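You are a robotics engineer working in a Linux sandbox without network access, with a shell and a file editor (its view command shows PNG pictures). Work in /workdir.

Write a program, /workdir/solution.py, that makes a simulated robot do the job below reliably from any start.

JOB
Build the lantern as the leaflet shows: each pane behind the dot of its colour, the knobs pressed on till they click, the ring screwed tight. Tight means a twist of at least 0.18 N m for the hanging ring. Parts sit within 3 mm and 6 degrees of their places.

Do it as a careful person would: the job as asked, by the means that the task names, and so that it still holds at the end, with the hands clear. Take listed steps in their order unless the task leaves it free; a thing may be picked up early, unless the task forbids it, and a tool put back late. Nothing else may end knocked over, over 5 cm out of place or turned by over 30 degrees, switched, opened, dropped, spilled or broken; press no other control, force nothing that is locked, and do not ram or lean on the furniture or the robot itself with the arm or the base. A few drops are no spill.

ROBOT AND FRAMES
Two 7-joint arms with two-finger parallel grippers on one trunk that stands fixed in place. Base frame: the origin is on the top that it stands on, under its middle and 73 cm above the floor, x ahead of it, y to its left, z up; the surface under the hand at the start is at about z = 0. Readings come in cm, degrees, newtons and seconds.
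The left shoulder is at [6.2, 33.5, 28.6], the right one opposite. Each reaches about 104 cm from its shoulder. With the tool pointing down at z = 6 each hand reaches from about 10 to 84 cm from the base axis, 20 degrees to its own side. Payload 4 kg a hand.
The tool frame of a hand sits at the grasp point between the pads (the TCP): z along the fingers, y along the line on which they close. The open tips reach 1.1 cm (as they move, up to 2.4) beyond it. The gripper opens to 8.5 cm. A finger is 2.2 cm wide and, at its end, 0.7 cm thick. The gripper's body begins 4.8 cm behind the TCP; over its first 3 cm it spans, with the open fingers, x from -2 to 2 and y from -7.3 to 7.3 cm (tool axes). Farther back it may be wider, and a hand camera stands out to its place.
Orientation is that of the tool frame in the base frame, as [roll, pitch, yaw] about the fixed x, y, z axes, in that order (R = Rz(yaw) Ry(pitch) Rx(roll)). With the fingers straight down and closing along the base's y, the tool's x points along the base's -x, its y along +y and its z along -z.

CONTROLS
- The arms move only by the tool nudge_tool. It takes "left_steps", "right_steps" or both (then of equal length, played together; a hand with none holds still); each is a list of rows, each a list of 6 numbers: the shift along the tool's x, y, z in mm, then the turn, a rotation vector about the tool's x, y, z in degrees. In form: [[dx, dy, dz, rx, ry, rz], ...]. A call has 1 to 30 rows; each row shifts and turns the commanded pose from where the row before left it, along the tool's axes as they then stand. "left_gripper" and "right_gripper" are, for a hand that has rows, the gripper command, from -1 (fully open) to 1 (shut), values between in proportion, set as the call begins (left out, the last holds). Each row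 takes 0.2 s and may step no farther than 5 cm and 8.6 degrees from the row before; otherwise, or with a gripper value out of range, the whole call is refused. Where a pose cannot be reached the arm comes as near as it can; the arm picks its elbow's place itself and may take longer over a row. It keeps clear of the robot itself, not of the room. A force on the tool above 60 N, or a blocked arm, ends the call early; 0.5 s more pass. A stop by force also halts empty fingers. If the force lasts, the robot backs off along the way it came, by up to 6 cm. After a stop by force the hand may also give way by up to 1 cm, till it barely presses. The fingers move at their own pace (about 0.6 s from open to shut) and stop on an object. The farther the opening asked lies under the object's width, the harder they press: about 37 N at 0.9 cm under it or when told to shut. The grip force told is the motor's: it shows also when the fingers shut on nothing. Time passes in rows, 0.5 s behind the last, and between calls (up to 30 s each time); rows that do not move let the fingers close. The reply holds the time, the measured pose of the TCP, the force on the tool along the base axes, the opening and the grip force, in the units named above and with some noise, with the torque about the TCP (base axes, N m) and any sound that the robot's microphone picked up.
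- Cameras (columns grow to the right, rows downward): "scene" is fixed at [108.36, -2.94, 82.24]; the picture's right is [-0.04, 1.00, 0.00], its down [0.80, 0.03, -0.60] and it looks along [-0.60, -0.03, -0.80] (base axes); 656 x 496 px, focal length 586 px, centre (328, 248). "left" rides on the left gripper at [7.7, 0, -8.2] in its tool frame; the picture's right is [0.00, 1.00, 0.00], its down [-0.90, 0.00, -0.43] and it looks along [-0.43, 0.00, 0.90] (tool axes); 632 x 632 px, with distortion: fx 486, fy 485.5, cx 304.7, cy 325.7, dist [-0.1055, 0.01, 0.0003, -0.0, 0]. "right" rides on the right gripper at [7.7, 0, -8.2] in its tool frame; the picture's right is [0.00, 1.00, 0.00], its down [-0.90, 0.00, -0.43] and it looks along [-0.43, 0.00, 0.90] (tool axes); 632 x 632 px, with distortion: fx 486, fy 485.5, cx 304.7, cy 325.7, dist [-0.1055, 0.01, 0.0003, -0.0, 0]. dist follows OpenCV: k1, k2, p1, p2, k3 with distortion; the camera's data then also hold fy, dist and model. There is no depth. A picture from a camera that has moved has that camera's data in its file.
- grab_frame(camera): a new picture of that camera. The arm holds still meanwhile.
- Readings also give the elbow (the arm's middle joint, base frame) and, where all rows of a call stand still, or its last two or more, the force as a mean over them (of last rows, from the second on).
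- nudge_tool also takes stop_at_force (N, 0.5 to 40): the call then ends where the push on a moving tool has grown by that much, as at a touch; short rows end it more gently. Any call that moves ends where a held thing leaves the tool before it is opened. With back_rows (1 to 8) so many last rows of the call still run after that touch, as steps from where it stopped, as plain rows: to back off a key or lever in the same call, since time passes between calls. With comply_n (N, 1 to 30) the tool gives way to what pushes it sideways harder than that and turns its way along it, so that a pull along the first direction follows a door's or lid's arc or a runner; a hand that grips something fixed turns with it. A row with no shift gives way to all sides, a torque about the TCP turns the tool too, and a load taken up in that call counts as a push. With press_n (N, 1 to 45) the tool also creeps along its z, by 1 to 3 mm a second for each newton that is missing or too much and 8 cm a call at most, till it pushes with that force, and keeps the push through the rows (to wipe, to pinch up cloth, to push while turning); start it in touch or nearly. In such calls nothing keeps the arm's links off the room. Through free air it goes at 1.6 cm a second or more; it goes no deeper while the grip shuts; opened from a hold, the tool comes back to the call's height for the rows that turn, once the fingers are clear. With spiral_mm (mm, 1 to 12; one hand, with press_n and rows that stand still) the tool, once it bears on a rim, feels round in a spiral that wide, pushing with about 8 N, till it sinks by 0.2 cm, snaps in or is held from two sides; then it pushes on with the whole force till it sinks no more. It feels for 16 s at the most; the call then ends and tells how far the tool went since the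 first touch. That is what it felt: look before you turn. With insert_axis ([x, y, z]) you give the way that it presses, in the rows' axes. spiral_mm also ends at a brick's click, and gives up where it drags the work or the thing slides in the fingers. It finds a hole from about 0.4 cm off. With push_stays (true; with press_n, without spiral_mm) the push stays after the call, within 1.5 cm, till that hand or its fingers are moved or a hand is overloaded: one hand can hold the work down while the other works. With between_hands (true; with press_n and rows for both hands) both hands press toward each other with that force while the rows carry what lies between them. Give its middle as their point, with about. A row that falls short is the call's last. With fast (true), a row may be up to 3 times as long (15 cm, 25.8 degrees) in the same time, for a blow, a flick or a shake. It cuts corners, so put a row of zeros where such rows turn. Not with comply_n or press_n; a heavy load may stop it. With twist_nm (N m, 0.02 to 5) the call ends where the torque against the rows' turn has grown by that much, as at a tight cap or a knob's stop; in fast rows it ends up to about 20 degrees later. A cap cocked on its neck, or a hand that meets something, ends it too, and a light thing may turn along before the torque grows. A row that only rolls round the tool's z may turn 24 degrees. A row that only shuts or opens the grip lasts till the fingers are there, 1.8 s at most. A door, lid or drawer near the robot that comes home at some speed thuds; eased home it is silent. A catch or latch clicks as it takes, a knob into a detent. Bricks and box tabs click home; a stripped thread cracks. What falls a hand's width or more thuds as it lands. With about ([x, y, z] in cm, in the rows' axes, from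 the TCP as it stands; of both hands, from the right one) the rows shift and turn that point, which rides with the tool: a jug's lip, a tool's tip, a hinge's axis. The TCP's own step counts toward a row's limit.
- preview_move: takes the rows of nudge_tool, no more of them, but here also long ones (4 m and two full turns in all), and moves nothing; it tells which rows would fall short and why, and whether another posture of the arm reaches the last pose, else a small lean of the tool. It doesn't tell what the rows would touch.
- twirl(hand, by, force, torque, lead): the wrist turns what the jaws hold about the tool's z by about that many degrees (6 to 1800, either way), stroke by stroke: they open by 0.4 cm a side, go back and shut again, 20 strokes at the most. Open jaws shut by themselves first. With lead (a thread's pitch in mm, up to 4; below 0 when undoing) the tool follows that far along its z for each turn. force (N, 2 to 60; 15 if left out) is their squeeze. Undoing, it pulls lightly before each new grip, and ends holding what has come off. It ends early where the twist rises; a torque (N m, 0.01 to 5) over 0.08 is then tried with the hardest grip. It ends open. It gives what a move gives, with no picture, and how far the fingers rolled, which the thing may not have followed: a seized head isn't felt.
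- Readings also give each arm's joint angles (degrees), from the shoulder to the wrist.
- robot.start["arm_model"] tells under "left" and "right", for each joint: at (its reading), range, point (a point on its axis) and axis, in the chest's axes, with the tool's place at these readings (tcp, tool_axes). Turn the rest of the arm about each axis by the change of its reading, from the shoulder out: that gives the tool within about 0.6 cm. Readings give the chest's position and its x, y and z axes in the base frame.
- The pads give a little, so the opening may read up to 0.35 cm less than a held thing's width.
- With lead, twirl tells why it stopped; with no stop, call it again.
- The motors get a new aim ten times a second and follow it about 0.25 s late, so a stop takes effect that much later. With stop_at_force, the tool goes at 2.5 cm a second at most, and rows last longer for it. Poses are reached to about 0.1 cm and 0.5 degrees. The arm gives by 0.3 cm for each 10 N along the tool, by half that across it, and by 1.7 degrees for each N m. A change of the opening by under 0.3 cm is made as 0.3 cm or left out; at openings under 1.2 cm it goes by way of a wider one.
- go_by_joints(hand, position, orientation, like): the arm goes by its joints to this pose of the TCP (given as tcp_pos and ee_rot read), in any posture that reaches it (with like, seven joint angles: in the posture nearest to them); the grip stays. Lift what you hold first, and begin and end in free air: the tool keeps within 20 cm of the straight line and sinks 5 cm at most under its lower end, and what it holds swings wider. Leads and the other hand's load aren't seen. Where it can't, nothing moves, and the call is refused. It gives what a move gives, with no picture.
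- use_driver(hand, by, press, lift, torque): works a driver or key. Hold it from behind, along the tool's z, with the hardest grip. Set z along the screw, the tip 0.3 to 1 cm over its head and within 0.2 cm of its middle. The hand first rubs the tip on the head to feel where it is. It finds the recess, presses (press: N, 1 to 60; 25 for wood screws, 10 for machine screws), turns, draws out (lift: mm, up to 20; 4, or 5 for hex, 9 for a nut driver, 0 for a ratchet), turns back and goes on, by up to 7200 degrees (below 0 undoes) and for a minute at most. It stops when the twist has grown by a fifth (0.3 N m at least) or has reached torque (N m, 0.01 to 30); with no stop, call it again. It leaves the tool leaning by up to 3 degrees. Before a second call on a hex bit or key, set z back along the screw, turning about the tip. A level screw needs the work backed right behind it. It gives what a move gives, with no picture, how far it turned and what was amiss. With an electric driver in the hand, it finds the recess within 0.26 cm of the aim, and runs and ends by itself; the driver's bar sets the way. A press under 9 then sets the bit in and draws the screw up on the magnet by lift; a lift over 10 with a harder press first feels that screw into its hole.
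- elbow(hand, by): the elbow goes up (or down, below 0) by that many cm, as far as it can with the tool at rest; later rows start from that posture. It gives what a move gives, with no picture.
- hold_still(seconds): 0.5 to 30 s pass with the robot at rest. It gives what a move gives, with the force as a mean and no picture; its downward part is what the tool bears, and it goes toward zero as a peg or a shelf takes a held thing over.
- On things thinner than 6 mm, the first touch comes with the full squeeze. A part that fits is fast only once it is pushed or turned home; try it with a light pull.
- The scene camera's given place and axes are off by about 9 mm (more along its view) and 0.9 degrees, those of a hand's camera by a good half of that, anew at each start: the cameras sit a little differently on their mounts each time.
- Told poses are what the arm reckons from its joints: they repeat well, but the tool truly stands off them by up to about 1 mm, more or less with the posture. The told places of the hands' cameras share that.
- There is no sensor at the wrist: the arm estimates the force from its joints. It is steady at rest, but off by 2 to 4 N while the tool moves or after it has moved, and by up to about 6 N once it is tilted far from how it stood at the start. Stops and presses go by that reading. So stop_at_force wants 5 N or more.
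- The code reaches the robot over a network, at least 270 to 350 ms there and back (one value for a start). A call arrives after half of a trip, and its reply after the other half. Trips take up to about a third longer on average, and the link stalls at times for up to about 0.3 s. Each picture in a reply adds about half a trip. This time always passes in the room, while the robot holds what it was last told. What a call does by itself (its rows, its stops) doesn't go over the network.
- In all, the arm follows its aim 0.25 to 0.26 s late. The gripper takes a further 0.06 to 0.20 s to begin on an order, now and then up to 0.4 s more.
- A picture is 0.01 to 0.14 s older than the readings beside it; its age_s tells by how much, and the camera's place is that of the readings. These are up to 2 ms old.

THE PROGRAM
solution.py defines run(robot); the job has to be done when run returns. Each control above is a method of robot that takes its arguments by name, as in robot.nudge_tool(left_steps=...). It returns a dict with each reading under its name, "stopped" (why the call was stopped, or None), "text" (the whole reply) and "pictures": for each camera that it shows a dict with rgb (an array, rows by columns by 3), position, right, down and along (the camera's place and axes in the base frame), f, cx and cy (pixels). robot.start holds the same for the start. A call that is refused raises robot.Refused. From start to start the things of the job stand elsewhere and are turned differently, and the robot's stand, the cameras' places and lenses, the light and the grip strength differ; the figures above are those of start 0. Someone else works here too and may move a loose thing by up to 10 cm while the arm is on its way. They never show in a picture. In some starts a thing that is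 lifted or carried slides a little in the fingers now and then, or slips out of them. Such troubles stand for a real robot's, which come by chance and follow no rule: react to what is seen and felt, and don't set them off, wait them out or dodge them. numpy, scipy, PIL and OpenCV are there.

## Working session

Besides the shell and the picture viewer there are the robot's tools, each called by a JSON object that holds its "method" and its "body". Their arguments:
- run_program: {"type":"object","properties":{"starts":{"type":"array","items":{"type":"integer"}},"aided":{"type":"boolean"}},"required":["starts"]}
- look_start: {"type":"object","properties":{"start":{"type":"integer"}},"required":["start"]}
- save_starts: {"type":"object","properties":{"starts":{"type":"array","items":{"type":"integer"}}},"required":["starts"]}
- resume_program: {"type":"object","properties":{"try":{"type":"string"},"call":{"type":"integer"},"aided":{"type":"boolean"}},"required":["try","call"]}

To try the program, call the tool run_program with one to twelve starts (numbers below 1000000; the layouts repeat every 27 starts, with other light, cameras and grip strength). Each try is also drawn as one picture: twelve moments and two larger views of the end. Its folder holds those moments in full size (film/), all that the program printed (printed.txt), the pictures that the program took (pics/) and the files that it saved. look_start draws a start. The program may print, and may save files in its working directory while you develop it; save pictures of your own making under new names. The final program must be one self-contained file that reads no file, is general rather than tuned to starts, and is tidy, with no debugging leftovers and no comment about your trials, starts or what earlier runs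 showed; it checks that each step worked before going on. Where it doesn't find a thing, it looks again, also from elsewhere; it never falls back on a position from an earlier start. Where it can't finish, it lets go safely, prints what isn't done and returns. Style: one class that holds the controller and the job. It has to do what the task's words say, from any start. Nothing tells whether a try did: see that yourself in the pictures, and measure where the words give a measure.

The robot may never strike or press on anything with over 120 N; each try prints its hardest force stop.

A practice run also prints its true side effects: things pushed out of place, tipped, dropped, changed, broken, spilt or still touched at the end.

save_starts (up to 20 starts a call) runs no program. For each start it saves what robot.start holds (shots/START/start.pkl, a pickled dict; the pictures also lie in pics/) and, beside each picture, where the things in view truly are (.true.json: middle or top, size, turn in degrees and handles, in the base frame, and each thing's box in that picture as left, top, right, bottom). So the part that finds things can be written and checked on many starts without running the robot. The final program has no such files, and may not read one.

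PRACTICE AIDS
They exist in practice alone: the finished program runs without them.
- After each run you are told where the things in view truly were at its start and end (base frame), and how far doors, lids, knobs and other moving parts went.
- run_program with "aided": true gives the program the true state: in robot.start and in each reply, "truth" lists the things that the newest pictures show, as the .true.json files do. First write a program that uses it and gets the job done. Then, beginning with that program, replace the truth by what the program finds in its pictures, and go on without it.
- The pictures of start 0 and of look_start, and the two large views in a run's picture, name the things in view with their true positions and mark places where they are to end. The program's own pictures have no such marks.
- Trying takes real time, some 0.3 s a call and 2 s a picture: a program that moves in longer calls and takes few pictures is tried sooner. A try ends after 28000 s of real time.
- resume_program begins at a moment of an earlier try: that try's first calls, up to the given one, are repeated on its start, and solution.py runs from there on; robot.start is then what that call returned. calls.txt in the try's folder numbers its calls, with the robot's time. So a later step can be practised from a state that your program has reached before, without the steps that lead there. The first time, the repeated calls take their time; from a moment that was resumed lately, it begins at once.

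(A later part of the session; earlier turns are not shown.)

```bash
cd /workdir && ls && wc src/*.py && cat src/d_job.py
```

```text
dev
pics
runs
shots
solution.py
src
start0
tmp
  329  1912 14321 src/a_geometry.py
  334  2215 17143 src/b_vision.py
  116   604  4798 src/c_arm.py
  864  5118 45746 src/d_job.py
 1643  9849 82008 total


# ---------------------------------------------------------------- the job

TOUCH = 7.0
SURE = 0.5
ATTEMPTS = 10
WOUND = 140.0
LEANS = (0, 15, -15, 30, -30, 45, -45, 60, -60)


class LanternBuilder:
    """Finds the parts, fits them in the leaflet's order and checks each one. A step that goes wrong
    raises RuntimeError and is begun again from a new look."""

    def __init__(self, robot):
        self.robot, self.reading = robot, robot.start
        self.arms = {hand: read_arm(robot.start, hand) for hand in HANDS}
        self.mounts = {camera: np.eye(4) for camera in (*HANDS, 'scene')}
        self.gains = {camera: np.full(3, 1 / 160, np.float32) for camera in self.mounts}
        self.hand = self.aimed = None
        self.table = SimpleNamespace(heights=np.full(GRID.shape[:2], 26.0))
        self.lookouts = []
        self.frame = None
        self.parts, self.holders = [], []
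        self.load = None
        self.clicked = False
        self.doubts = []

    # ------------------------------------------------------------ what is where

    @property
    def arm(self):
        return self.arms[self.hand]

    @property
    def tool(self):
        pose = shift(self.reading[f'{self.hand}_tcp_pos'])
        pose[:3, :3] = Rotation.from_euler('xyz', self.reading[f'{self.hand}_ee_rot'], degrees=True).as_matrix()
        return pose

    @property
    def width(self):
        return self.reading[f'{self.hand}_grip_width']

    @property
    def joints(self):
        return np.array(self.reading[f'{self.hand}_joint angles'])

    def fitted(self, kind=None):
        """The frame and the parts that sit in it, or those of one kind."""
        things = [self.frame] * bool(self.frame) + [part for part in self.parts if part.seat]
        return [thing for thing in things if kind is None or thing.kind is kind]

    def screens(self, but=None):
        """The known things as (shape, pose) pairs."""
        if self.load:
            self.load.part.pose = self.tool @ self.load.hold
        things = [self.frame] * bool(self.frame) + self.parts
        return ([(thing.kind, thing.pose) for thing in things if thing is not but and thing.pose is not None]
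                + [(HOLDER, pose) for pose in self.holders])

    def obstacles(self, but=None):
        """Points that cover the known things."""
        return np.vstack([np.zeros((0, 3))] + [carry(pose, thing.skin) for thing, pose in self.screens(but)])

    def lantern_top(self):
        return max((carry(thing.pose, thing.kind.corners)[:, 2].max() for thing in self.fitted()), default=PIN_TOP)

    def update_floor(self):
        """Tells the arms how high their links have to stay over each place."""
        heights, points = self.table.heights.astype(np.float32), self.obstacles()
        np.maximum.at(heights, cells(points), points[:, 2])
        for arm in self.arms.values():
            arm.floor = cv2.dilate(heights, disc(4.5)) + LINK_RADIUS

    def nearest_hands(self, point):
        return sorted(HANDS, key=lambda hand: np.linalg.norm(self.arms[hand].shoulder - point))

    # ------------------------------------------------------------ moving

    def call(self, control, **arguments):
        try:
            self.reading = getattr(self.robot, control)(**arguments)
        except self.robot.Refused as refusal:
            raise RuntimeError(f'a move was refused: {refusal}') from refusal
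        sounds = self.reading['text'].partition('heard')[2].partition('\n')[0]
        self.clicked |= 'snap' in sounds or 'click' in sounds
        return self.reading['stopped']

    def play(self, rows, **options):
        """Plays rows with the working hand; returns why they stopped early, if they did."""
        for first in range(0, len(rows), 30):
            if self.call('nudge_tool', **{f'{self.hand}_steps': rows[first:first + 30]}, **options):
                break
        return self.reading['stopped']

    def glide(self, goal, pace, **options):
        """Moves straight toward a pose, keeping track of where the hand is told to be; tells whether
        the move was stopped."""
        offset = goal[:3, 3] - self.aimed[:3, 3]
        stopped = self.play(rows_between(self.aimed, goal, pace), **options)
        if stopped:
            goal = between(self.aimed, goal, (self.tool - self.aimed)[:3, 3] @ offset / (offset @ offset + 1e-9))
        astray = distance(goal, self.tool) > 0.4 or np.linalg.norm(difference(goal, self.tool)[1]) > 2
        self.aimed = self.tool if astray else goal
        return bool(stopped)

    def feel(self, goal, force=TOUCH, pace=0.5):
        """Moves straight toward a pose until something resists; tells whether something did."""
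        return self.glide(goal, pace, stop_at_force=force)

    def move(self, goal, guarded=False):
        """Moves straight to a pose where nothing should be in the way."""
        if self.feel(goal, 10, 1.5) if guarded else self.glide(goal, 2.0):
            raise RuntimeError(f'a move was cut short: {self.reading["stopped"]}')

    def jaws(self, width):
        command = float(np.clip(1 - 2 * width / OPEN, -1, 1))
        self.play([STILL] * 3, **{f'{self.hand}_gripper': command})

    def carried(self):
        """The hand and its load as (shape, pose in the tool frame) pairs."""
        return [(gripper(self.width), np.eye(4))] + ([(self.load.part.kind, self.load.hold)] if self.load else [])

    def way_up(self, arm, tool, height, shapes):
        """Two poses that take shapes from a tool pose up to a height: straight up as far as the arm
        goes, then in toward the shoulder. None if it cannot."""
        rise = max(0, height - min(carry(tool @ hold, thing.corners)[:, 2].min() for thing, hold in shapes))
        inward = -unit(wrist_from_shoulder(arm, tool) * [1, 1, 0])
        straight = (raised(tool, step) for step in np.linspace(rise, 0, math.ceil(rise / 2) + 1))
        pulled = (moved(tool, rise * Z + pull * inward) for pull in (0, 2, -2, 4, -4, 6, 8, 11, 14, 18, 23, 30))
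        way = [next((pose for pose in poses if solve(arm, pose) is not None), None) for poses in (straight, pulled)]
        return None if way[1] is None else [tool if way[0] is None else way[0], way[1]]

    def is_clear(self, poses, shapes, points, margin):
        return all(gap(thing, pose @ hold, points) > margin and headroom(thing, pose @ hold, self.table.heights) > margin
                   for pose in poses for thing, hold in shapes)

    def route(self, goal):
        """The lowest ways up from here and from a goal between which the joints can swing freely."""
        shapes, points = self.carried(), self.obstacles(self.load and self.load.part)
        for height in np.arange(self.lantern_top() + 3, 45, 4):
            up, down = (self.way_up(self.arm, pose, height, shapes) for pose in (self.aimed, goal))
            if up and down:
                ends = solve(self.arm, up[1]), solve(self.arm, down[1])
                swing = [forward(self.arm, joints) for joints in np.linspace(*ends, 16)]
                if (all(links_clear(self.arm, joints) for _, _, joints in swing)
                        and self.is_clear([tool for tool, _, _ in swing], shapes, points, 2.0)):
                    return up, down
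        raise RuntimeError('there is no free way for the arm')

    def swing(self, goal, joints, halvings=3):
        """Goes to a pose by the joints; a swing that is refused as too wide is made in halves."""
        rotation = Rotation.from_matrix(goal[:3, :3]).as_euler('xyz', degrees=True)
        try:
            stopped = self.call('go_by_joints', hand=self.hand, position=goal[:3, 3].tolist(),
                                orientation=rotation.tolist(), like=joints.tolist())
        except RuntimeError:
            if not halvings:
                raise
            halfway = (self.joints + joints) / 2
            self.swing(forward(self.arm, halfway)[0], halfway, halvings - 1)
            self.swing(goal, joints, halvings - 1)
        else:
            self.aimed = self.tool if stopped else goal
            if stopped:
                raise RuntimeError(f'a swing was cut short: {stopped}')

    def travel(self, goal, stay_aloft=False, width=None):
        """Takes the hand over everything to a pose, or only to the top of the way down to it."""
        up, down = self.route(goal)
        for pose in up:
            if distance(self.tool, pose) > 0.5:
                self.move(pose)
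        self.swing(down[1], solve(self.arm, down[1]))
        if width is not None:
            self.jaws(width)
        for pose in [] if stay_aloft else [down[0], goal]:
            if distance(self.tool, pose) > 0.5:
                self.move(pose, guarded=True)

    def park(self):
        side = np.sign(self.arm.shoulder[1])
        place = self.arm.shoulder * [1, 1, 0] + 38 * heading(35 * side) + 40 * Z
        self.travel(pose_of(place, heading(35 * side - 90), -Z))

    def use(self, hand):
        """Makes this the working hand, with the other one out of its way."""
        if self.hand not in (hand, None):
            self.park()
        if self.hand != hand:
            self.hand = hand
            self.aimed = self.tool

    # ------------------------------------------------------------ looking

    def look(self, camera=None):
        camera = camera or self.hand
        picture = self.robot.grab_frame(camera=camera)['pictures'][camera]
        colour = table_colour(picture['rgb'])
        if colour is not None:
            self.gains[camera] = TABLE_TINT / colour
        told = pose_of(picture['position'], np.array(picture['down'], float), picture['along'])
        return SimpleNamespace(
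            name=camera, rgb=picture['rgb'], gain=self.gains[camera], told=told, camera=told @ self.mounts[camera],
            focus=np.array([picture['f'], picture.get('fy', picture['f'])]), maps={},
            centre=np.array([picture['cx'], picture['cy']]), distortion=picture.get('dist', [0] * 5),
            screens=[(gripper(self.width).front, self.tool)] if camera == self.hand else [])

    def hidden_share(self, part, eye):
        """How much of a part other things hide from the eye."""
        points = carry(part.pose, part.kind.corners)
        rays = np.linspace(eye, points, 30)
        hidden = np.any(rays[..., 2] < self.table.heights[cells(rays)] - 2, axis=0)
        for thing, pose in self.screens(part):
            local = inverse(pose)
            hidden |= behind(thing.body, carry(local, eye), carry(local, points))
        return hidden.mean()

    def look_at(self, target, span, slope=75, sides=(), part=None):
        """A picture of a point from about this far and this steeply, if possible looking toward one of
        sides and with nothing in front of the part that is there."""
        options, points = [], self.obstacles(self.load and self.load.part)
        for pitch, yaw in itertools.product((slope, slope - 15, slope + 15), range(0, 360, 20)):
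            along = math.cos(math.radians(pitch)) * heading(yaw) - math.sin(math.radians(pitch)) * Z
            tool = pose_of(target - span * along, heading(yaw), along) @ inverse(CAMERA_MOUNT)
            cost = strain(self.arm, tool)
            if cost < math.inf and self.is_clear([tool], self.carried(), points, 2.5):
                swing = np.abs(solve(self.arm, tool) - self.joints).max()
                detour = min((angle(heading(yaw), heading(side)) + swing / 8 for side in sides), default=swing)
                hidden = self.hidden_share(part, target - span * along) if part else 0
                options.append((cost + abs(pitch - slope) / 20 + detour / 90 + 3 * hidden, tool))
        if not options:
            return []
        self.travel(min(options, key=lambda option: option[0])[1])
        return [self.look()]

    def look_round(self, target, span, slope, sides, part=None):
        """Pictures of a point from several sides, counted from the shoulder's."""
        return [view for side in sides
                for view in self.look_at(target, span, slope, [bearing(target - self.arm.shoulder) + side], part)]

    def look_over_table(self):
        """Pictures of the whole table from above."""
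        views = []
        for point in sorted(self.lookouts, key=lambda p: (self.nearest_hands(p)[0] != self.hand, abs(p[1]), p[0])):
            self.use(self.nearest_hands(point)[0])
            views += self.look_at(point, 46, 85)
        return views

    def calibrate(self):
        """Finds how the working hand's camera sits on its mount, from pictures of the frame."""
        for _ in range(3):
            middle = self.frame.pose[:3, 3] + 7 * Z
            views = (self.look_round(middle, 28, 85, (120,)) + self.look_round(middle, 36, 55, (60, 0, -60))
                     + self.look_round(middle, 27, 70, (-120, 180)))
            found = [(view, *self.sight_frame(view)) for view in views]
            found = [(view, pose) for view, pose, quality in found if quality > SURE]
            if len(found) < 4:
                self.find_frame(self.look_over_table())
                continue
            base = levelled(found[-1][1], 0)
            matches = [match_edges(view, FRAME, pose, 0.1, []) for view, pose in found]

            def errors(values):
                mount, pose = shift(values[:3]) @ turn(values[3:6]), moved(base, values[6:9], values[9:])
                return [misfit(match, pose, match.view.told @ mount) for match in matches]

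            values = np.zeros(12)
            for scale in (50, 10, 3, 1.5):
                values = robust_fit(lambda v: np.concatenate(errors(v)), np.concatenate([m.weight for m in matches]),
                                    values, (0.6, 0.6, 0.6, 0.6, 0.6, 0.6, 2, 2, 0.03, 0.1, 0.1, 5), scale)
            self.frame.pose = levelled(moved(base, values[6:9], values[9:]), 0)
            if all(np.average(np.abs(e), weights=m.weight) < 2.0 for e, m in zip(errors(values), matches)):
                self.mounts[self.hand] = shift(values[:3]) @ turn(values[3:6])
                return views
        raise RuntimeError(f'the {self.hand} camera could not be calibrated')

    def sight_frame(self, view):
        """The frame's pose as a single picture of a camera that may sit askew shows it."""
        grid = window(self.frame.pose[:3, 3], 15) if self.frame else GRID
        poses = guesses(layers([view], grid, []), grid, FRAME, self.table.top[cells(grid)], (0.0,))[:3]
        pose, quality = max((fit([view], FRAME, pose, (1, 1, 1, 1, 1, 5), []) for pose in poses),
                            key=lambda found: found[1], default=(None, 0.0))
        return (nearest_alike(FRAME, pose, self.frame.pose) if self.frame and quality else pose), quality

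    def find_frame(self, views):
        self.frame = None
        pose, quality = max(map(self.sight_frame, views), key=lambda found: found[1], default=(None, 0.0))
< truncated lines 305-582 >
...y, tool = plan.way, part.pose @ inverse(plan.hold)
        self.jaws(OPEN)
        across = [bearing(sign * tool[:3, 1]) for sign in (1, -1)]
        middle = carry(part.pose, part.kind.corners.mean(axis=0))
        views = self.look_at(middle, 30, (55, 65, 75)[part.tries % 3], across, part)
        tool = self.refine(part, views) @ inverse(plan.hold)
        self.travel(backed(tool, 5), width=way.width + 1.6)
        tool = self.refine(part, views + [self.look()]) @ inverse(plan.hold)
        self.move(backed(tool, 2.5), guarded=True)
        if trouble := self.grasp(way, tool):
            part.spoilt.append(tool)
            self.jaws(way.width + 1.6)
            self.move(backed(self.aimed, 3))
            raise RuntimeError(trouble)
        hold = inverse(self.tool) @ part.pose
        hold[1, 3] -= carry(hold, way.height * Z)[1]
        self.load = SimpleNamespace(part=part, hold=hold, way=way, width=self.width, origin=part.pose)
        self.move(moved(self.aimed, 3 * (part.pose[:3, 2] if stands(part.pose) else Z)), guarded=True)

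    def grasp(self, way, tool):
        """Brings the fingers round a part and shuts them; returns what went wrong, if anything did."""
        if self.feel(tool) or way.low and self.feel(raised(tool, -0.6), pace=0.1):
            if (tool[:3, 3] - self.tool[:3, 3]) @ tool[:3, 2] > 0.3:
                return 'the fingers met something'
            self.move(raised(self.aimed, 0.03 + finger_reach(way.width) - finger_reach(self.width)))
        self.jaws(way.width - 1.0)
        return None if max(way.width - 0.5, 0.12) < self.width < way.width + 0.35 else 'the fingers missed it'

    def release(self):
        """Opens the fingers a little and draws the hand back."""
        part, width = self.load.part, self.load.width
        part.pose, self.load = self.tool @ self.load.hold, None
        self.jaws(max(width + 0.7, 1.3))
        self.move(backed(self.aimed, 3))

    def set_down(self, goals):
        """Puts the load on a spot of the table."""
        part = self.load.part
        best = self.placing(self.arm, part, self.load.hold, self.load.way, goals)
        if not best:
            raise RuntimeError('there is no room to put it down')
        (_, goal, pose), part.goal = best, None
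        self.travel(raised(pose @ inverse(self.load.hold), goal.depth + 1))
        self.check_hold(self.look())
        tool = pose @ inverse(self.load.hold)
        self.move(raised(tool, goal.depth + 0.3), guarded=True)
        self.slide_on(goal, tool)
        self.release()
        part.pose = settled(RING, pose) if part.kind is RING else pose

    def aim(self, goals):
        """Brings the load just over one of the seats; returns the tool's pose on that seat."""
        part = self.load.part
        for _ in range(4):
            best = self.placing(self.arm, part, self.load.hold, self.load.way, goals)
            if not best:
                raise RuntimeError('its seat cannot be reached')
            _, goal, pose = best
            part.goal, self.clicked = goal, False
            spin, before = inverse(self.place_of(goal)) @ pose, self.frame.pose
            hover = raised(pose @ inverse(self.load.hold), self.hover_height(goal))
            views = []
            lookouts = [moved(hover, 4 * Z - back * hover[:3, 0] * [1, 1, 0]) for back in (6, 3, 0)]
            self.travel(next((at for at in lookouts if strain(self.arm, at) < math.inf), hover), stay_aloft=True)
            for height in (goal.depth + 1.0, goal.depth + 0.3):
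                views.append(self.look())
                self.check_hold(views[-1])
                if not self.track(views):
                    self.find_lantern()
                    break
                if distance(before, self.frame.pose) > 1.5 or angle(before[:3, 0], self.frame.pose[:3, 0]) > 5:
                    break
                tool = self.place_of(goal) @ spin @ inverse(self.load.hold)
                if len(views) == 1:
                    self.move(raised(tool, self.hover_height(goal)), guarded=True)
                self.move(raised(tool, height), guarded=True)
            else:
                return tool
        raise RuntimeError('the lantern does not stay put')

    def slide_on(self, goal, tool):
        """Lowers the load onto its seat, feeling round if it lands on a rim; returns how far it stays above it."""
        end = goal.host and self.load.way.early or -0.4
        self.feel(raised(tool, end), pace=0.25 if goal.depth < 5 else 0.45)
        if (self.tool - tool)[2, 3] > goal.caught and self.holding():
            self.press(8, spiral_mm=3)
            self.aimed = self.tool
            self.feel(raised(self.aimed, (tool - self.aimed)[2, 3] + end), pace=0.25)
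        if not self.holding():
            raise RuntimeError('it has slipped out of the fingers')
        return (self.tool - tool)[2, 3]

    def press(self, force, rows=(STILL,) * 5, **options):
        """Presses straight down with a force while rows play; returns why they stopped early, if they did."""
        return self.play(list(rows), press_n=force, insert_axis=(-self.tool[2, :3]).tolist(), **options)

    def lift_off(self):
        """Takes the hand up from what it has pressed on, which lets it find its commanded pose again."""
        self.play(rows_between(self.tool, raised(self.tool, 5), 2.0))
        self.aimed = self.tool

    # ------------------------------------------------------------ fastening

    def push_home(self, part, forces):
        """Presses on a part's top with the shut finger tips, harder and harder until it clicks."""
        top, points = carry(part.pose, part.kind.corners[:, 2].max() * Z), self.obstacles(part)
        options, travel = [], max(0.0, (part.pose - self.place_of(part.goal))[2, 3]) + 0.4
        for hand, yaw, lean in itertools.product(HANDS, range(0, 360, 30), (0, 10, -10, 20, -20)):
            tool = backed(pose_of(top, heading(yaw), -Z) @ turn(Y, lean), finger_reach(0))
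            room = gap(gripper(0), raised(tool, -travel), points)
            if room > 0.1:
                cost = max(strain(self.arms[hand], raised(tool, height)) for height in (0, 6)) + abs(lean) / 15
                swing = angle(tool[:3, 0], self.tool[:3, 0]) / 200 if hand == self.hand else 1.5
                options.append((cost + swing + float(ramp(room, 1.5, 0.0)), hand, tool))
        cost, hand, tool = min(options, key=lambda option: option[0], default=(math.inf, None, None))
        if cost == math.inf:
            raise RuntimeError('its top cannot be reached')
        self.use(hand)
        self.travel(raised(tool, 2), width=0)
        self.feel(raised(tool, -travel), pace=0.25)
        for force in forces:
            if not self.clicked:
                self.press(force)
        self.lift_off()

    def twist_borne(self):
        """Turns the ring on by small steps; returns by how much the torque drops when the jaws let it go."""
        def torque():
            self.call('hold_still', seconds=0.5)
            return self.reading[f'{self.hand}_wrist_torque'][2]

        self.jaws(4.0)
        slack = torque()
        self.jaws(0)
        for _ in range(6):
            self.press(6, rolls(2.5, 2.5))
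            if (loaded := torque()) > slack + 0.36:
                break
        self.jaws(4.0)
        return loaded - torque()

    def screw_tight(self):
        """Screws the held ring down, half a turn at a time, until it bears the twist asked for."""
        part, hold, level = self.load.part, self.load.hold, self.tool[2, 3]
        self.load = None
        self.press(6, rolls(WOUND - self.arm.spin * self.joints[6], 6), twist_nm=0.8)
        for _ in range(30):
            if self.arm.spin * self.joints[6] > WOUND - 20:
                level -= 0.05
                self.jaws(4.0)
                self.play([[0, 0, -10 * max(0.0, level - 0.6 - self.tool[2, 3]), 0, 0, 0]] + rolls(-180, 15))
            self.jaws(0)
            if self.width < 0.3:
                self.jaws(4.0)
                self.lift_off()
                raise RuntimeError('it has not caught the thread')
            stopped = self.press(6, rolls(WOUND - self.arm.spin * self.joints[6], 6.5), twist_nm=0.4)
            if stopped and self.twist_borne() > 0.24 and self.twist_borne() > 0.24:
                break
        else:
            self.doubts.append('the ring did not get tight')
        part.pose = self.tool @ hold
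        self.jaws(4.0)
        self.lift_off()

    def sits(self, part, views):
        """Finds a part on or over its seat, if it shows there; tells whether it sits right. It takes more
        than one picture to tell how high it is."""
        self.track(views or [self.look()])
        place = shift(self.place_of(part.goal)[:3, 3]) @ turn(Z, bearing(part.pose[:3, 0]))
        heights = np.arange(0, part.goal.depth + 0.3, 0.6) if len(views) > 1 else [0]
        slack = (0.3, 0.3, 0.5, 5, 5, 5) if len(views) > 1 else (0.2, 0.2, 0.05, 2, 2, 3)
        pose, quality = max((fit(views, part.kind, raised(place, height), slack, self.screens(part), reach=0.4)
                             for height in heights if views), key=lambda found: found[1], default=(None, 0.0))
        part.sure = quality > 0.35
        if part.sure:
            part.pose = pose
        return part.sure and distance(pose, place) < 0.35 and tilt(pose) < 6

    def inspect(self, part):
        """Looks from several sides whether a part sits on its seat."""
        top = self.place_of(part.goal)[:3, 3] + part.kind.corners[:, 2].max() * Z
        return self.sits(part, self.look_round(top, 27, 50, (60, -60), part))

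    def secure(self, part, felt_home):
        """Checks a part that was let go on its seat, and presses it home where that is needed."""
        sits = felt_home and self.sits(part, [self.look()]) or self.inspect(part)
        if part.sure and part.kind is KNOB:
            for _ in range(2):
                if not self.clicked:
                    self.push_home(part, (20, 32, 45))
                    sits = self.clicked or self.inspect(part)
            self.doubts += ['a knob did not click'] * (sits and not self.clicked)
        elif part.sure and not sits and part.kind in (CANDLE, *PANES.values()):
            self.push_home(part, (18,))
            sits = self.inspect(part)
        place = self.place_of(part.goal)
        if not sits and part.sure and part.kind in (CANDLE, KNOB, RING) and distance(part.pose, place) < 0.6:
            self.doubts.append(f'the {part.kind.name} may not be quite home')
        elif not sits:
            part.goal = None
            raise RuntimeError('it does not sit right')
        part.seat, part.pose = part.goal, levelled(part.pose, place[2, 3])
        if not part.kind.symmetry:
            part.pose = nearest_alike(part.kind, part.pose, place)

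    # ------------------------------------------------------------ the steps

    def deliver(self, part, seats):
        """Takes a part to one of the seats and lets it go there, or moves it so that the next try can;
        tells whether it was felt to go all the way down."""
        if not part.sure:
            self.search(part)
        plan = self.choose(part, seats)
        self.take(part, plan)
        if plan.goals is not seats:
            self.set_down(plan.goals)
            return False
        for _ in range(4):
            tool = self.aim(seats)
            short = self.slide_on(part.goal, tool)
            if short < part.goal.caught:
                if part.kind is RING:
                    self.screw_tight()
                else:
                    self.release()
                return short < 0.35 or part.kind in (KNOB, RING)
            self.move(raised(self.aimed, 2))
        raise RuntimeError('it does not go onto its seat')

    def install(self, part, seats):
        """One try at fitting a part; one that was last over its seat is looked for there."""
        self.update_floor()
        felt_home = not part.goal and self.deliver(part, seats)
        if part.goal:
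            self.secure(part, felt_home)

    def let_go(self):
        """Leaves the fingers empty: a part that is still in them is put back, or on a free spot."""
        for _ in range(3):
            if not self.holding():
                break
            kind, origin = self.load.part.kind, self.load.origin
            spots = [] if kind in PANES.values() and stands(origin) else self.free_spots(
                self.hand, kind, origin, stands(origin))
            try:
                self.set_down([seat(None, kind, origin)] + spots)
            except RuntimeError as trouble:
                print(f'{kind.name}: {trouble}')
        if self.holding():
            self.feel(raised(self.aimed, -60), pace=1.0)
            self.load.part.sure = False
            self.release()
        elif self.load:
            part = self.load.part
            part.pose, part.sure, self.load = self.tool @ self.load.hold, False, None
            if part.goal and np.linalg.norm((part.pose - self.place_of(part.goal))[:2, 3]) > 2.5:
                part.goal = None

    def seats_for(self, part, step):
        taken = [id(other.goal) for other in self.parts if other is not part]
        return [place for place in SEATS if place.step == step and place.kind is part.kind and id(place) not in taken]

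    def turn_of(self, part):
        """The order within a step: parts that lie go first, then the nearest; troublesome ones wait."""
        if part.pose is None:
            return True, part.tries // 3, True, math.inf
        reach = min(np.linalg.norm(arm.shoulder - part.pose[:3, 3]) for arm in self.arms.values())
        return not part.goal, part.tries // 3, stands(part.pose), reach

    def build(self):
        for step in sorted({place.step for place in SEATS}):
            while waiting := [part for part in self.parts if not part.seat and self.seats_for(part, step)]:
                part = min(waiting, key=self.turn_of)
                part.tries += 1
                if part.tries > ATTEMPTS:
                    raise RuntimeError(f'the {part.kind.name} could not be fitted')
                try:
                    self.install(part, self.seats_for(part, step))
                except RuntimeError as trouble:
                    print(f'{part.kind.name}: {trouble}')
                    self.let_go()

    def run(self):
        for stage in (lambda: (self.survey(), self.build()), self.park):
            try:
                stage()
            except RuntimeError as trouble:
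                print(f'Stopped: {trouble}.')
        missing = [part.kind.name for part in self.parts if not part.seat] if self.parts else ['all parts']
        for doubt in self.doubts:
            print(f'Not sure: {doubt}.')
        print(f'Not fitted: {", ".join(missing)}.' if missing else 'All parts are fitted.')


def run(robot):
    LanternBuilder(robot).run()
```

```bash
cd /workdir && sed -n 298,590p src/d_job.py
```

```text
        pose, quality = detect(views, part.kind, grid, region, self.screens(part))
        part.sure = quality > SURE
        if part.sure:
            part.pose = pose
            self.holders += [pose] * (part.kind in PANES.values() and stands(pose))
        return part.sure

    def survey(self):
        """Maps the table, calibrates both hand cameras and finds the frame and the parts."""
        self.update_floor()
        for hand in HANDS:
            self.use(hand)
        self.park()
        views = [self.look('scene')]
        self.table.top = chart(views, []).top
        lattice = [np.array([x, y, 0.0]) for x in range(20, 90, 20) for y in range(-50, 50, 20)]
        self.lookouts = [point for point in lattice if self.table.top[cells(point)]]
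        views += self.look_over_table()
        self.find_frame(views[1:])
        self.table = chart(views, self.screens())
        self.update_floor()
        for hand in (self.hand, OTHER[self.hand]):
            self.use(hand)
            self.calibrate()
        for view in views:
            view.camera = view.told @ self.mounts[view.name]
        self.parts = [SimpleNamespace(kind=place.kind, pose=None, sure=False, goal=None, seat=None, tries=0, spoilt=[])
                      for place in SEATS]
        for part in sorted(self.parts, key=lambda part: -len(part.kind.skin)):
            self.spot(part, views[1:], GRID)
        self.table = chart(views, self.screens())

    def search(self, part):
        """Finds a loose part: round its last place, then anywhere on the table."""
        if part.pose is not None:
            point = part.pose[:3, 3] * [1, 1, 0] + 3 * Z
            self.use(self.nearest_hands(point)[0])
            if self.spot(part, self.look_round(point, 32, 70, (0, 100, -100)), window(point, 20)):
                return
        if not self.spot(part, self.look_over_table(), GRID):
            raise RuntimeError('it is nowhere to be seen')

    def track(self, views):
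        """Finds the lantern in pictures, also if it has been moved; tells whether it shows."""
        anchor = (self.fitted(ROOF) or [self.frame])[0]
        height = anchor.seat.pose[2, 3] if anchor.seat else 0.0
        slack = (1, 1, 0.1, 0.15, 0.15, 5)
        pose, quality = fit(views, anchor.kind, levelled(anchor.pose, height), slack, self.screens(anchor), reach=0.5)
        if quality < SURE:
            grid = window(anchor.pose[:3, 3], 25)
            screens = [(self.load.part.kind, self.load.part.pose)] if self.load else []
            poses = guesses(layers(views, grid, screens), grid, anchor.kind, np.ones(grid.shape[:2]), (height,))
            for guess in poses[:4]:
                guess = nearest_alike(anchor.kind, guess, anchor.pose)
                motion = guess @ inverse(anchor.pose)
                along = [(thing.kind, motion @ thing.pose) for thing in self.fitted() if thing is not anchor]
                found = fit(views, anchor.kind, guess, slack, screens + along)
                pose, quality = max((pose, quality), found, key=lambda f: f[1])
        if quality > 0.35:
            motion = pose @ inverse(anchor.pose)
            for thing in self.fitted():
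                thing.pose = motion @ thing.pose
        return quality > 0.35

    def find_lantern(self):
        for side in (0, 90, -90, 180):
            if self.track(self.look_round(self.frame.pose[:3, 3] + 10 * Z, 42, 75, (side,)) or [self.look()]):
                return
        raise RuntimeError('the lantern is nowhere to be seen')

    def holding(self):
        return bool(self.load) and self.width > self.load.width - 0.18

    def check_hold(self, view):
        """Measures how the load sits in the fingers, which may have let it slide or swing."""
        part, tool = self.load.part, self.tool
        if not self.holding():
            raise RuntimeError('it has slipped out of the fingers')
        screens = self.screens(part)
        pads = tool @ shift((finger_reach(self.load.width) - 0.8) * Z)
        across, _, along = 0.05 + 0.4 * np.abs(tool[2, :3])
        firm = fit([view], part.kind, part.pose, (0.002, 0.04, 0.002, 0.25, 0.01, 0.5), screens, pads, 0.2)
        slid = fit([view], part.kind, firm[0], (across, 0.02, along, 0.1, 2, 0.3), screens, pads)
        has_slid = slid[1] > firm[1] + 0.1 and distance(slid[0], firm[0]) > 0.3
        pose, quality = slid if has_slid else firm
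        if quality > 0.3:
            self.load.hold = inverse(tool) @ pose

    # ------------------------------------------------------------ planning

    def closings(self, part, way):
        """The nearly level lines along which the fingers may close on a part."""
        if way.closing is not None:
            lines = [sign * part.pose[:3, :3] @ way.closing for sign in (1, -1)]
        elif stands(part.pose):
            lines = [unit(np.cross(part.pose[:3, 2], heading(yaw))) for yaw in range(0, 360, 15)]
        else:
            lines = [sign * unit(np.cross(part.pose[:3, 2], Z)) for sign in (1, -1)]
        return [line for line in lines if abs(line[2]) < 0.5]

    def lowered(self, part, way, tool):
        """A grasp with the tips brought down to the table, or None if the pads then miss the part."""
        lowest = carry(part.pose, part.kind.corners)[:, 2].min()
        tool = raised(tool, lowest + 0.03 - carry(tool, gripper(way.width).tips)[:, 2].min())
        contacts = carry(inverse(tool) @ part.pose, way.height * Z + np.outer([-0.4, 0.4], way.width * way.closing))
        on_pads = contacts[:, 2].max() < finger_reach(way.width) - way.cover and np.abs(contacts[:, 0]).max() < 0.8
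        return tool if on_pads else None

    def grasps(self, part):
        """Ways to hold a part as it lies: (cost, grip, tool pose), the plainest first."""
        upright, found = stands(part.pose), []
        for rank, way in enumerate(part.kind.grips):
            if way.lying and upright:
                continue
            asides = (0, 0.55, -0.55, 0.7, -0.7) if way.low else (0, 0.4, -0.4, 0.75, -0.75)
            for closing, lean in itertools.product(self.closings(part, way), LEANS):
                at = pose_of(carry(part.pose, way.height * Z), closing, -part.pose[:3, 2] if upright else -Z)
                for aside, cover in itertools.product(asides, {way.cover, min(way.cover, 0.25)}):
                    tool = at @ turn(Y, lean) @ shift([-aside, 0, cover - finger_reach(way.width)])
                    tool = self.lowered(part, way, tool) if way.low else tool
                    if tool is not None:
                        found.append((0.5 * rank + abs(lean) / 30 + abs(aside) + 0.5 * (cover < way.cover), way, tool))
        return sorted(found, key=lambda grasp: grasp[0])

    def pick_cost(self, arm, part, way, tool, points):
        """How awkward it is to take a part with the tool at a pose; infinite if that cannot be done."""
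        tips = carry(tool, gripper(way.width).tips)
        lowest = carry(part.pose, part.kind.corners)[:, 2].min()
        above = carry(inverse(part.pose), tips)[:, 2] if stands(part.pose) else tips[:, 2] - lowest
        if not way.low and above.min() < 0.05 or headroom(gripper(way.width), tool, self.table.heights) < -0.15:
            return math.inf
        wide = gripper(way.width + 1.6)
        room = min(gap(wide, pose, points) for pose in (tool, backed(tool, 2.5), backed(tool, 5), raised(tool, 4)))
        if room < 0.25 or gap(gripper(way.width + 0.4), tool, carry(part.pose, part.kind.skin)) < 0:
            return math.inf
        cost = max(strain(arm, pose) for pose in (tool, backed(tool, 5), raised(tool, 4)))
        if cost < math.inf:
            shapes = [(wide, np.eye(4)), (part.kind, inverse(tool) @ part.pose)]
            up = self.way_up(arm, tool, self.lantern_top() + 3, shapes)
            if not up or not self.is_clear([between(*up, share) for share in (0.25, 0.5, 0.75)], shapes, points, 0.8):
                return math.inf
        repeats = sum(abs(tool[:3, 1] @ old[:3, 1]) > 0.8 and angle(tool[:3, 2], old[:3, 2]) < 10 for old in part.spoilt)
        return cost + float(ramp(room, 2.0, 0.0)) + 0.7 * repeats

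    def stances(self, part, hold, way, goal):
        """The poses in which a held part may be put on a goal. The tool leans only so far; a ring that
        needs more is stood on the table askew, and rights itself."""
        place, approach = self.place_of(goal), hold[2, :3]
        if not stands(place):
            return [place]
        lean, rock = angle(approach, -Z), np.eye(4)
        if way.closing is Z or goal.host and lean > (8 if part.kind is RING else 95 if way.low else 50):
            return []
        if part.kind is RING and lean > 75:
            if lean > 91:
                return []
            rock = shift(0.015 * (lean - 75) * Z) @ turn(unit(np.cross(approach, -Z)), lean - 75)
        if part.kind.symmetry and goal.host is FRAME or part.kind in PANES.values():
            return [place @ turn(Z, yaw) for yaw in range(0, 360, part.kind.symmetry)]
        return [place @ turn(Z, yaw - bearing(hold[1, :3])) @ rock for yaw in np.arange(0, 360, 22.5)]

    def placing(self, arm, part, hold, way, goals):
        """The best of the goals for a held part: (cost, goal, part's pose), or None."""
        points, wide, best = self.obstacles(part), gripper(way.width + 0.7), None
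        for goal in goals:
            for pose in self.stances(part, hold, way, goal):
                tool = raised(pose, way.early * bool(goal.host)) @ inverse(hold)
                height = headroom(gripper(way.width), tool, self.table.heights)
                if height < -0.3:
                    continue
                room = min(gap(wide, at, points) for at in (tool, raised(tool, 2), raised(tool, 5), backed(tool, 3)))
                cost = goal.toll + ramp(room, 1.5, 0.0) + ramp(height, 0.0, -0.3) + ((180 - tilt(tool)) / 70) ** 2
                if room > 0.08 and cost < (best[0] if best else math.inf):
                    hover = raised(pose @ inverse(hold), self.hover_height(goal))
                    cost += max(strain(arm, at) for at in (tool, hover, backed(tool, 3)))
                    if cost < math.inf and goal.host and part.kind is RING:
                        cost += abs(arm.spin * solve(arm, tool)[6] + WOUND) / 60
                    if cost < (best[0] if best else math.inf):
                        best = cost, goal, pose
        return best

    def place_of(self, goal):
        """The base-frame pose of a seat in the lantern, or of a spot on the table."""
        if goal.host is None:
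            return goal.pose
        host = self.fitted(goal.host)[0]
        return host.pose @ (inverse(host.seat.pose) if host.seat else np.eye(4)) @ goal.pose

    def hover_height(self, goal):
        return max(goal.depth + 2, self.lantern_top() + 1.2 - goal.pose[2, 3]) if goal.host else 5.0

    def plan(self, part, goals, hand):
        """The plainest way for a hand to take a part so that it can be put on one of the goals, or None."""
        arm, points, placings, best = self.arms[hand], self.obstacles(part), {}, None
        for cost, way, tool in self.grasps(part):
            if best and cost > max(best.plain, best.cost - 0.6):
                break
            hold = inverse(tool) @ part.pose
            key = id(way), (hold[:3, 0 if part.kind.symmetry or not stands(goals[0].pose) else 2:].round(1) + 0).tobytes()
            off_axis = part.kind is RING and goals[0].host and abs(hold[0, 3]) > 0.1
            if placings.get(key, True) is None or off_axis or not self.stances(part, hold, way, goals[0]):
                continue
            plain, cost = cost, cost + self.pick_cost(arm, part, way, tool, points)
            if cost < (best.cost if best else math.inf):
                if key not in placings:
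                    placings[key] = self.placing(arm, part, hold, way, goals)
                if placings[key] and cost + placings[key][0] < (best.cost if best else math.inf):
                    best = SimpleNamespace(plain=plain, cost=cost + placings[key][0], hand=hand, way=way, hold=hold,
                                           goals=goals)
        return best

    def choose(self, part, seats):
        """A plan that takes a part to a seat, or else stands it up, or else lays it within easier reach."""
        hands, is_pane = self.nearest_hands(part.pose[:3, 3]), part.kind in PANES.values()
        options = [(seats, hand) for hand in hands]
        for upright in [True] * (not is_pane) + [False] * (not stands(part.pose)):
            options += [(self.free_spots(hand, part.kind, part.pose, upright), hand) for hand in hands]
        poses = [part.pose] + [part.pose @ UPSIDE_DOWN] * (is_pane and not stands(part.pose))
        for (goals, hand), part.pose in itertools.product(options, poses):
            if plan := goals and self.plan(part, goals, hand):
                return plan
        part.sure = False
        raise RuntimeError('it cannot be grasped')

    def free_spots(self, hand, kind, origin, upright):
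        """Goals on bare table within easy reach of a hand: for a part to stand, or to lie as it did at
        its origin, but turned so that the hand can come at it aslant from its top."""
        free, arm, points = self.table.bare.copy(), self.arms[hand], self.obstacles()
        free[cells(points)] = False
        free[(GRID[..., 0] < 18) | (np.abs(GRID[..., 1]) > 50)] = False
        room = ndimage.distance_transform_edt(free) * CELL
        reach = np.linalg.norm(GRID[..., :2] - arm.shoulder[:2], axis=-1)
        size = np.linalg.norm(np.ptp(kind.corners, axis=0)[:2 if upright else 3]) / 2
        merit = np.minimum(room, size + 7) - 0.2 * np.abs(reach - 52) - 100 * (room < size + 1)
        merit -= 0.05 * np.linalg.norm(GRID - origin[:3, 3], axis=-1)

        def awkwardness(pose):
            top = heading(bearing(pose[:3, 2]))
            tool = pose_of(pose[:3, 3] + 3 * Z, np.cross(Z, top), -top - Z)
            tool = tool @ turn(Z, 180) @ turn(Y, 30) if kind is RING else tool
            return min(strain(arm, tool) + 3 * ramp(gap(gripper(4), tool, points), 1.5, 0), 3)

        goals = []
        for _ in range(7 if upright else 3):
            point = GRID[np.unravel_index(np.argmax(merit), merit.shape)]
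            if merit.max() < -50:
                break
            merit[np.linalg.norm(GRID - point, axis=-1) < 10] = -200
            for pose in [np.eye(4)] if upright else spun(origin, 360, 30):
                corners = carry(pose, kind.corners)
                pose = moved(pose, point - [*corners.mean(axis=0)[:2], corners[:, 2].min()])
                goals.append(seat(None, kind, pose, toll=0.05 * len(goals) if upright else awkwardness(pose)))
        return goals

    # ------------------------------------------------------------ handling

    def refine(self, part, views):
        """Corrects a loose part's pose from pictures, the last of which has to show it still there."""
        if views:
            pose, quality = fit_at_rest(views, part.kind, part.pose, self.screens(part))
            latest = agreement(views[-1:], part.kind, pose, with_holder(part.kind, pose, self.screens(part)), 0.2)
            if min(quality, latest) < 0.4 or distance(pose, part.pose) > 1.5:
                part.sure = False
                raise RuntimeError('it is not where it was seen before')
            part.pose = nearest_alike(part.kind, pose, part.pose)
        return part.pose

    def take(self, part, plan):
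        """Grasps a part after two more looks at it, and lifts it."""
        self.use(plan.hand)
        way, tool = plan.way, part.pose @ inverse(plan.hold)
        self.jaws(OPEN)
        across = [bearing(sign * tool[:3, 1]) for sign in (1, -1)]
        middle = carry(part.pose, part.kind.corners.mean(axis=0))
        views = self.look_at(middle, 30, (55, 65, 75)[part.tries % 3], across, part)
        tool = self.refine(part, views) @ inverse(plan.hold)
        self.travel(backed(tool, 5), width=way.width + 1.6)
        tool = self.refine(part, views + [self.look()]) @ inverse(plan.hold)
        self.move(backed(tool, 2.5), guarded=True)
        if trouble := self.grasp(way, tool):
            part.spoilt.append(tool)
            self.jaws(way.width + 1.6)
            self.move(backed(self.aimed, 3))
            raise RuntimeError(trouble)
        hold = inverse(self.tool) @ part.pose
        hold[1, 3] -= carry(hold, way.height * Z)[1]
        self.load = SimpleNamespace(part=part, hold=hold, way=way, width=self.width, origin=part.pose)
        self.move(moved(self.aimed, 3 * (part.pose[:3, 2] if stands(part.pose) else Z)), guarded=True)

    def grasp(self, way, tool):
        """Brings the fingers round a part and shuts them; returns what went wrong, if anything did."""
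        if self.feel(tool) or way.low and self.feel(raised(tool, -0.6), pace=0.1):
            if (tool[:3, 3] - self.tool[:3, 3]) @ tool[:3, 2] > 0.3:
```

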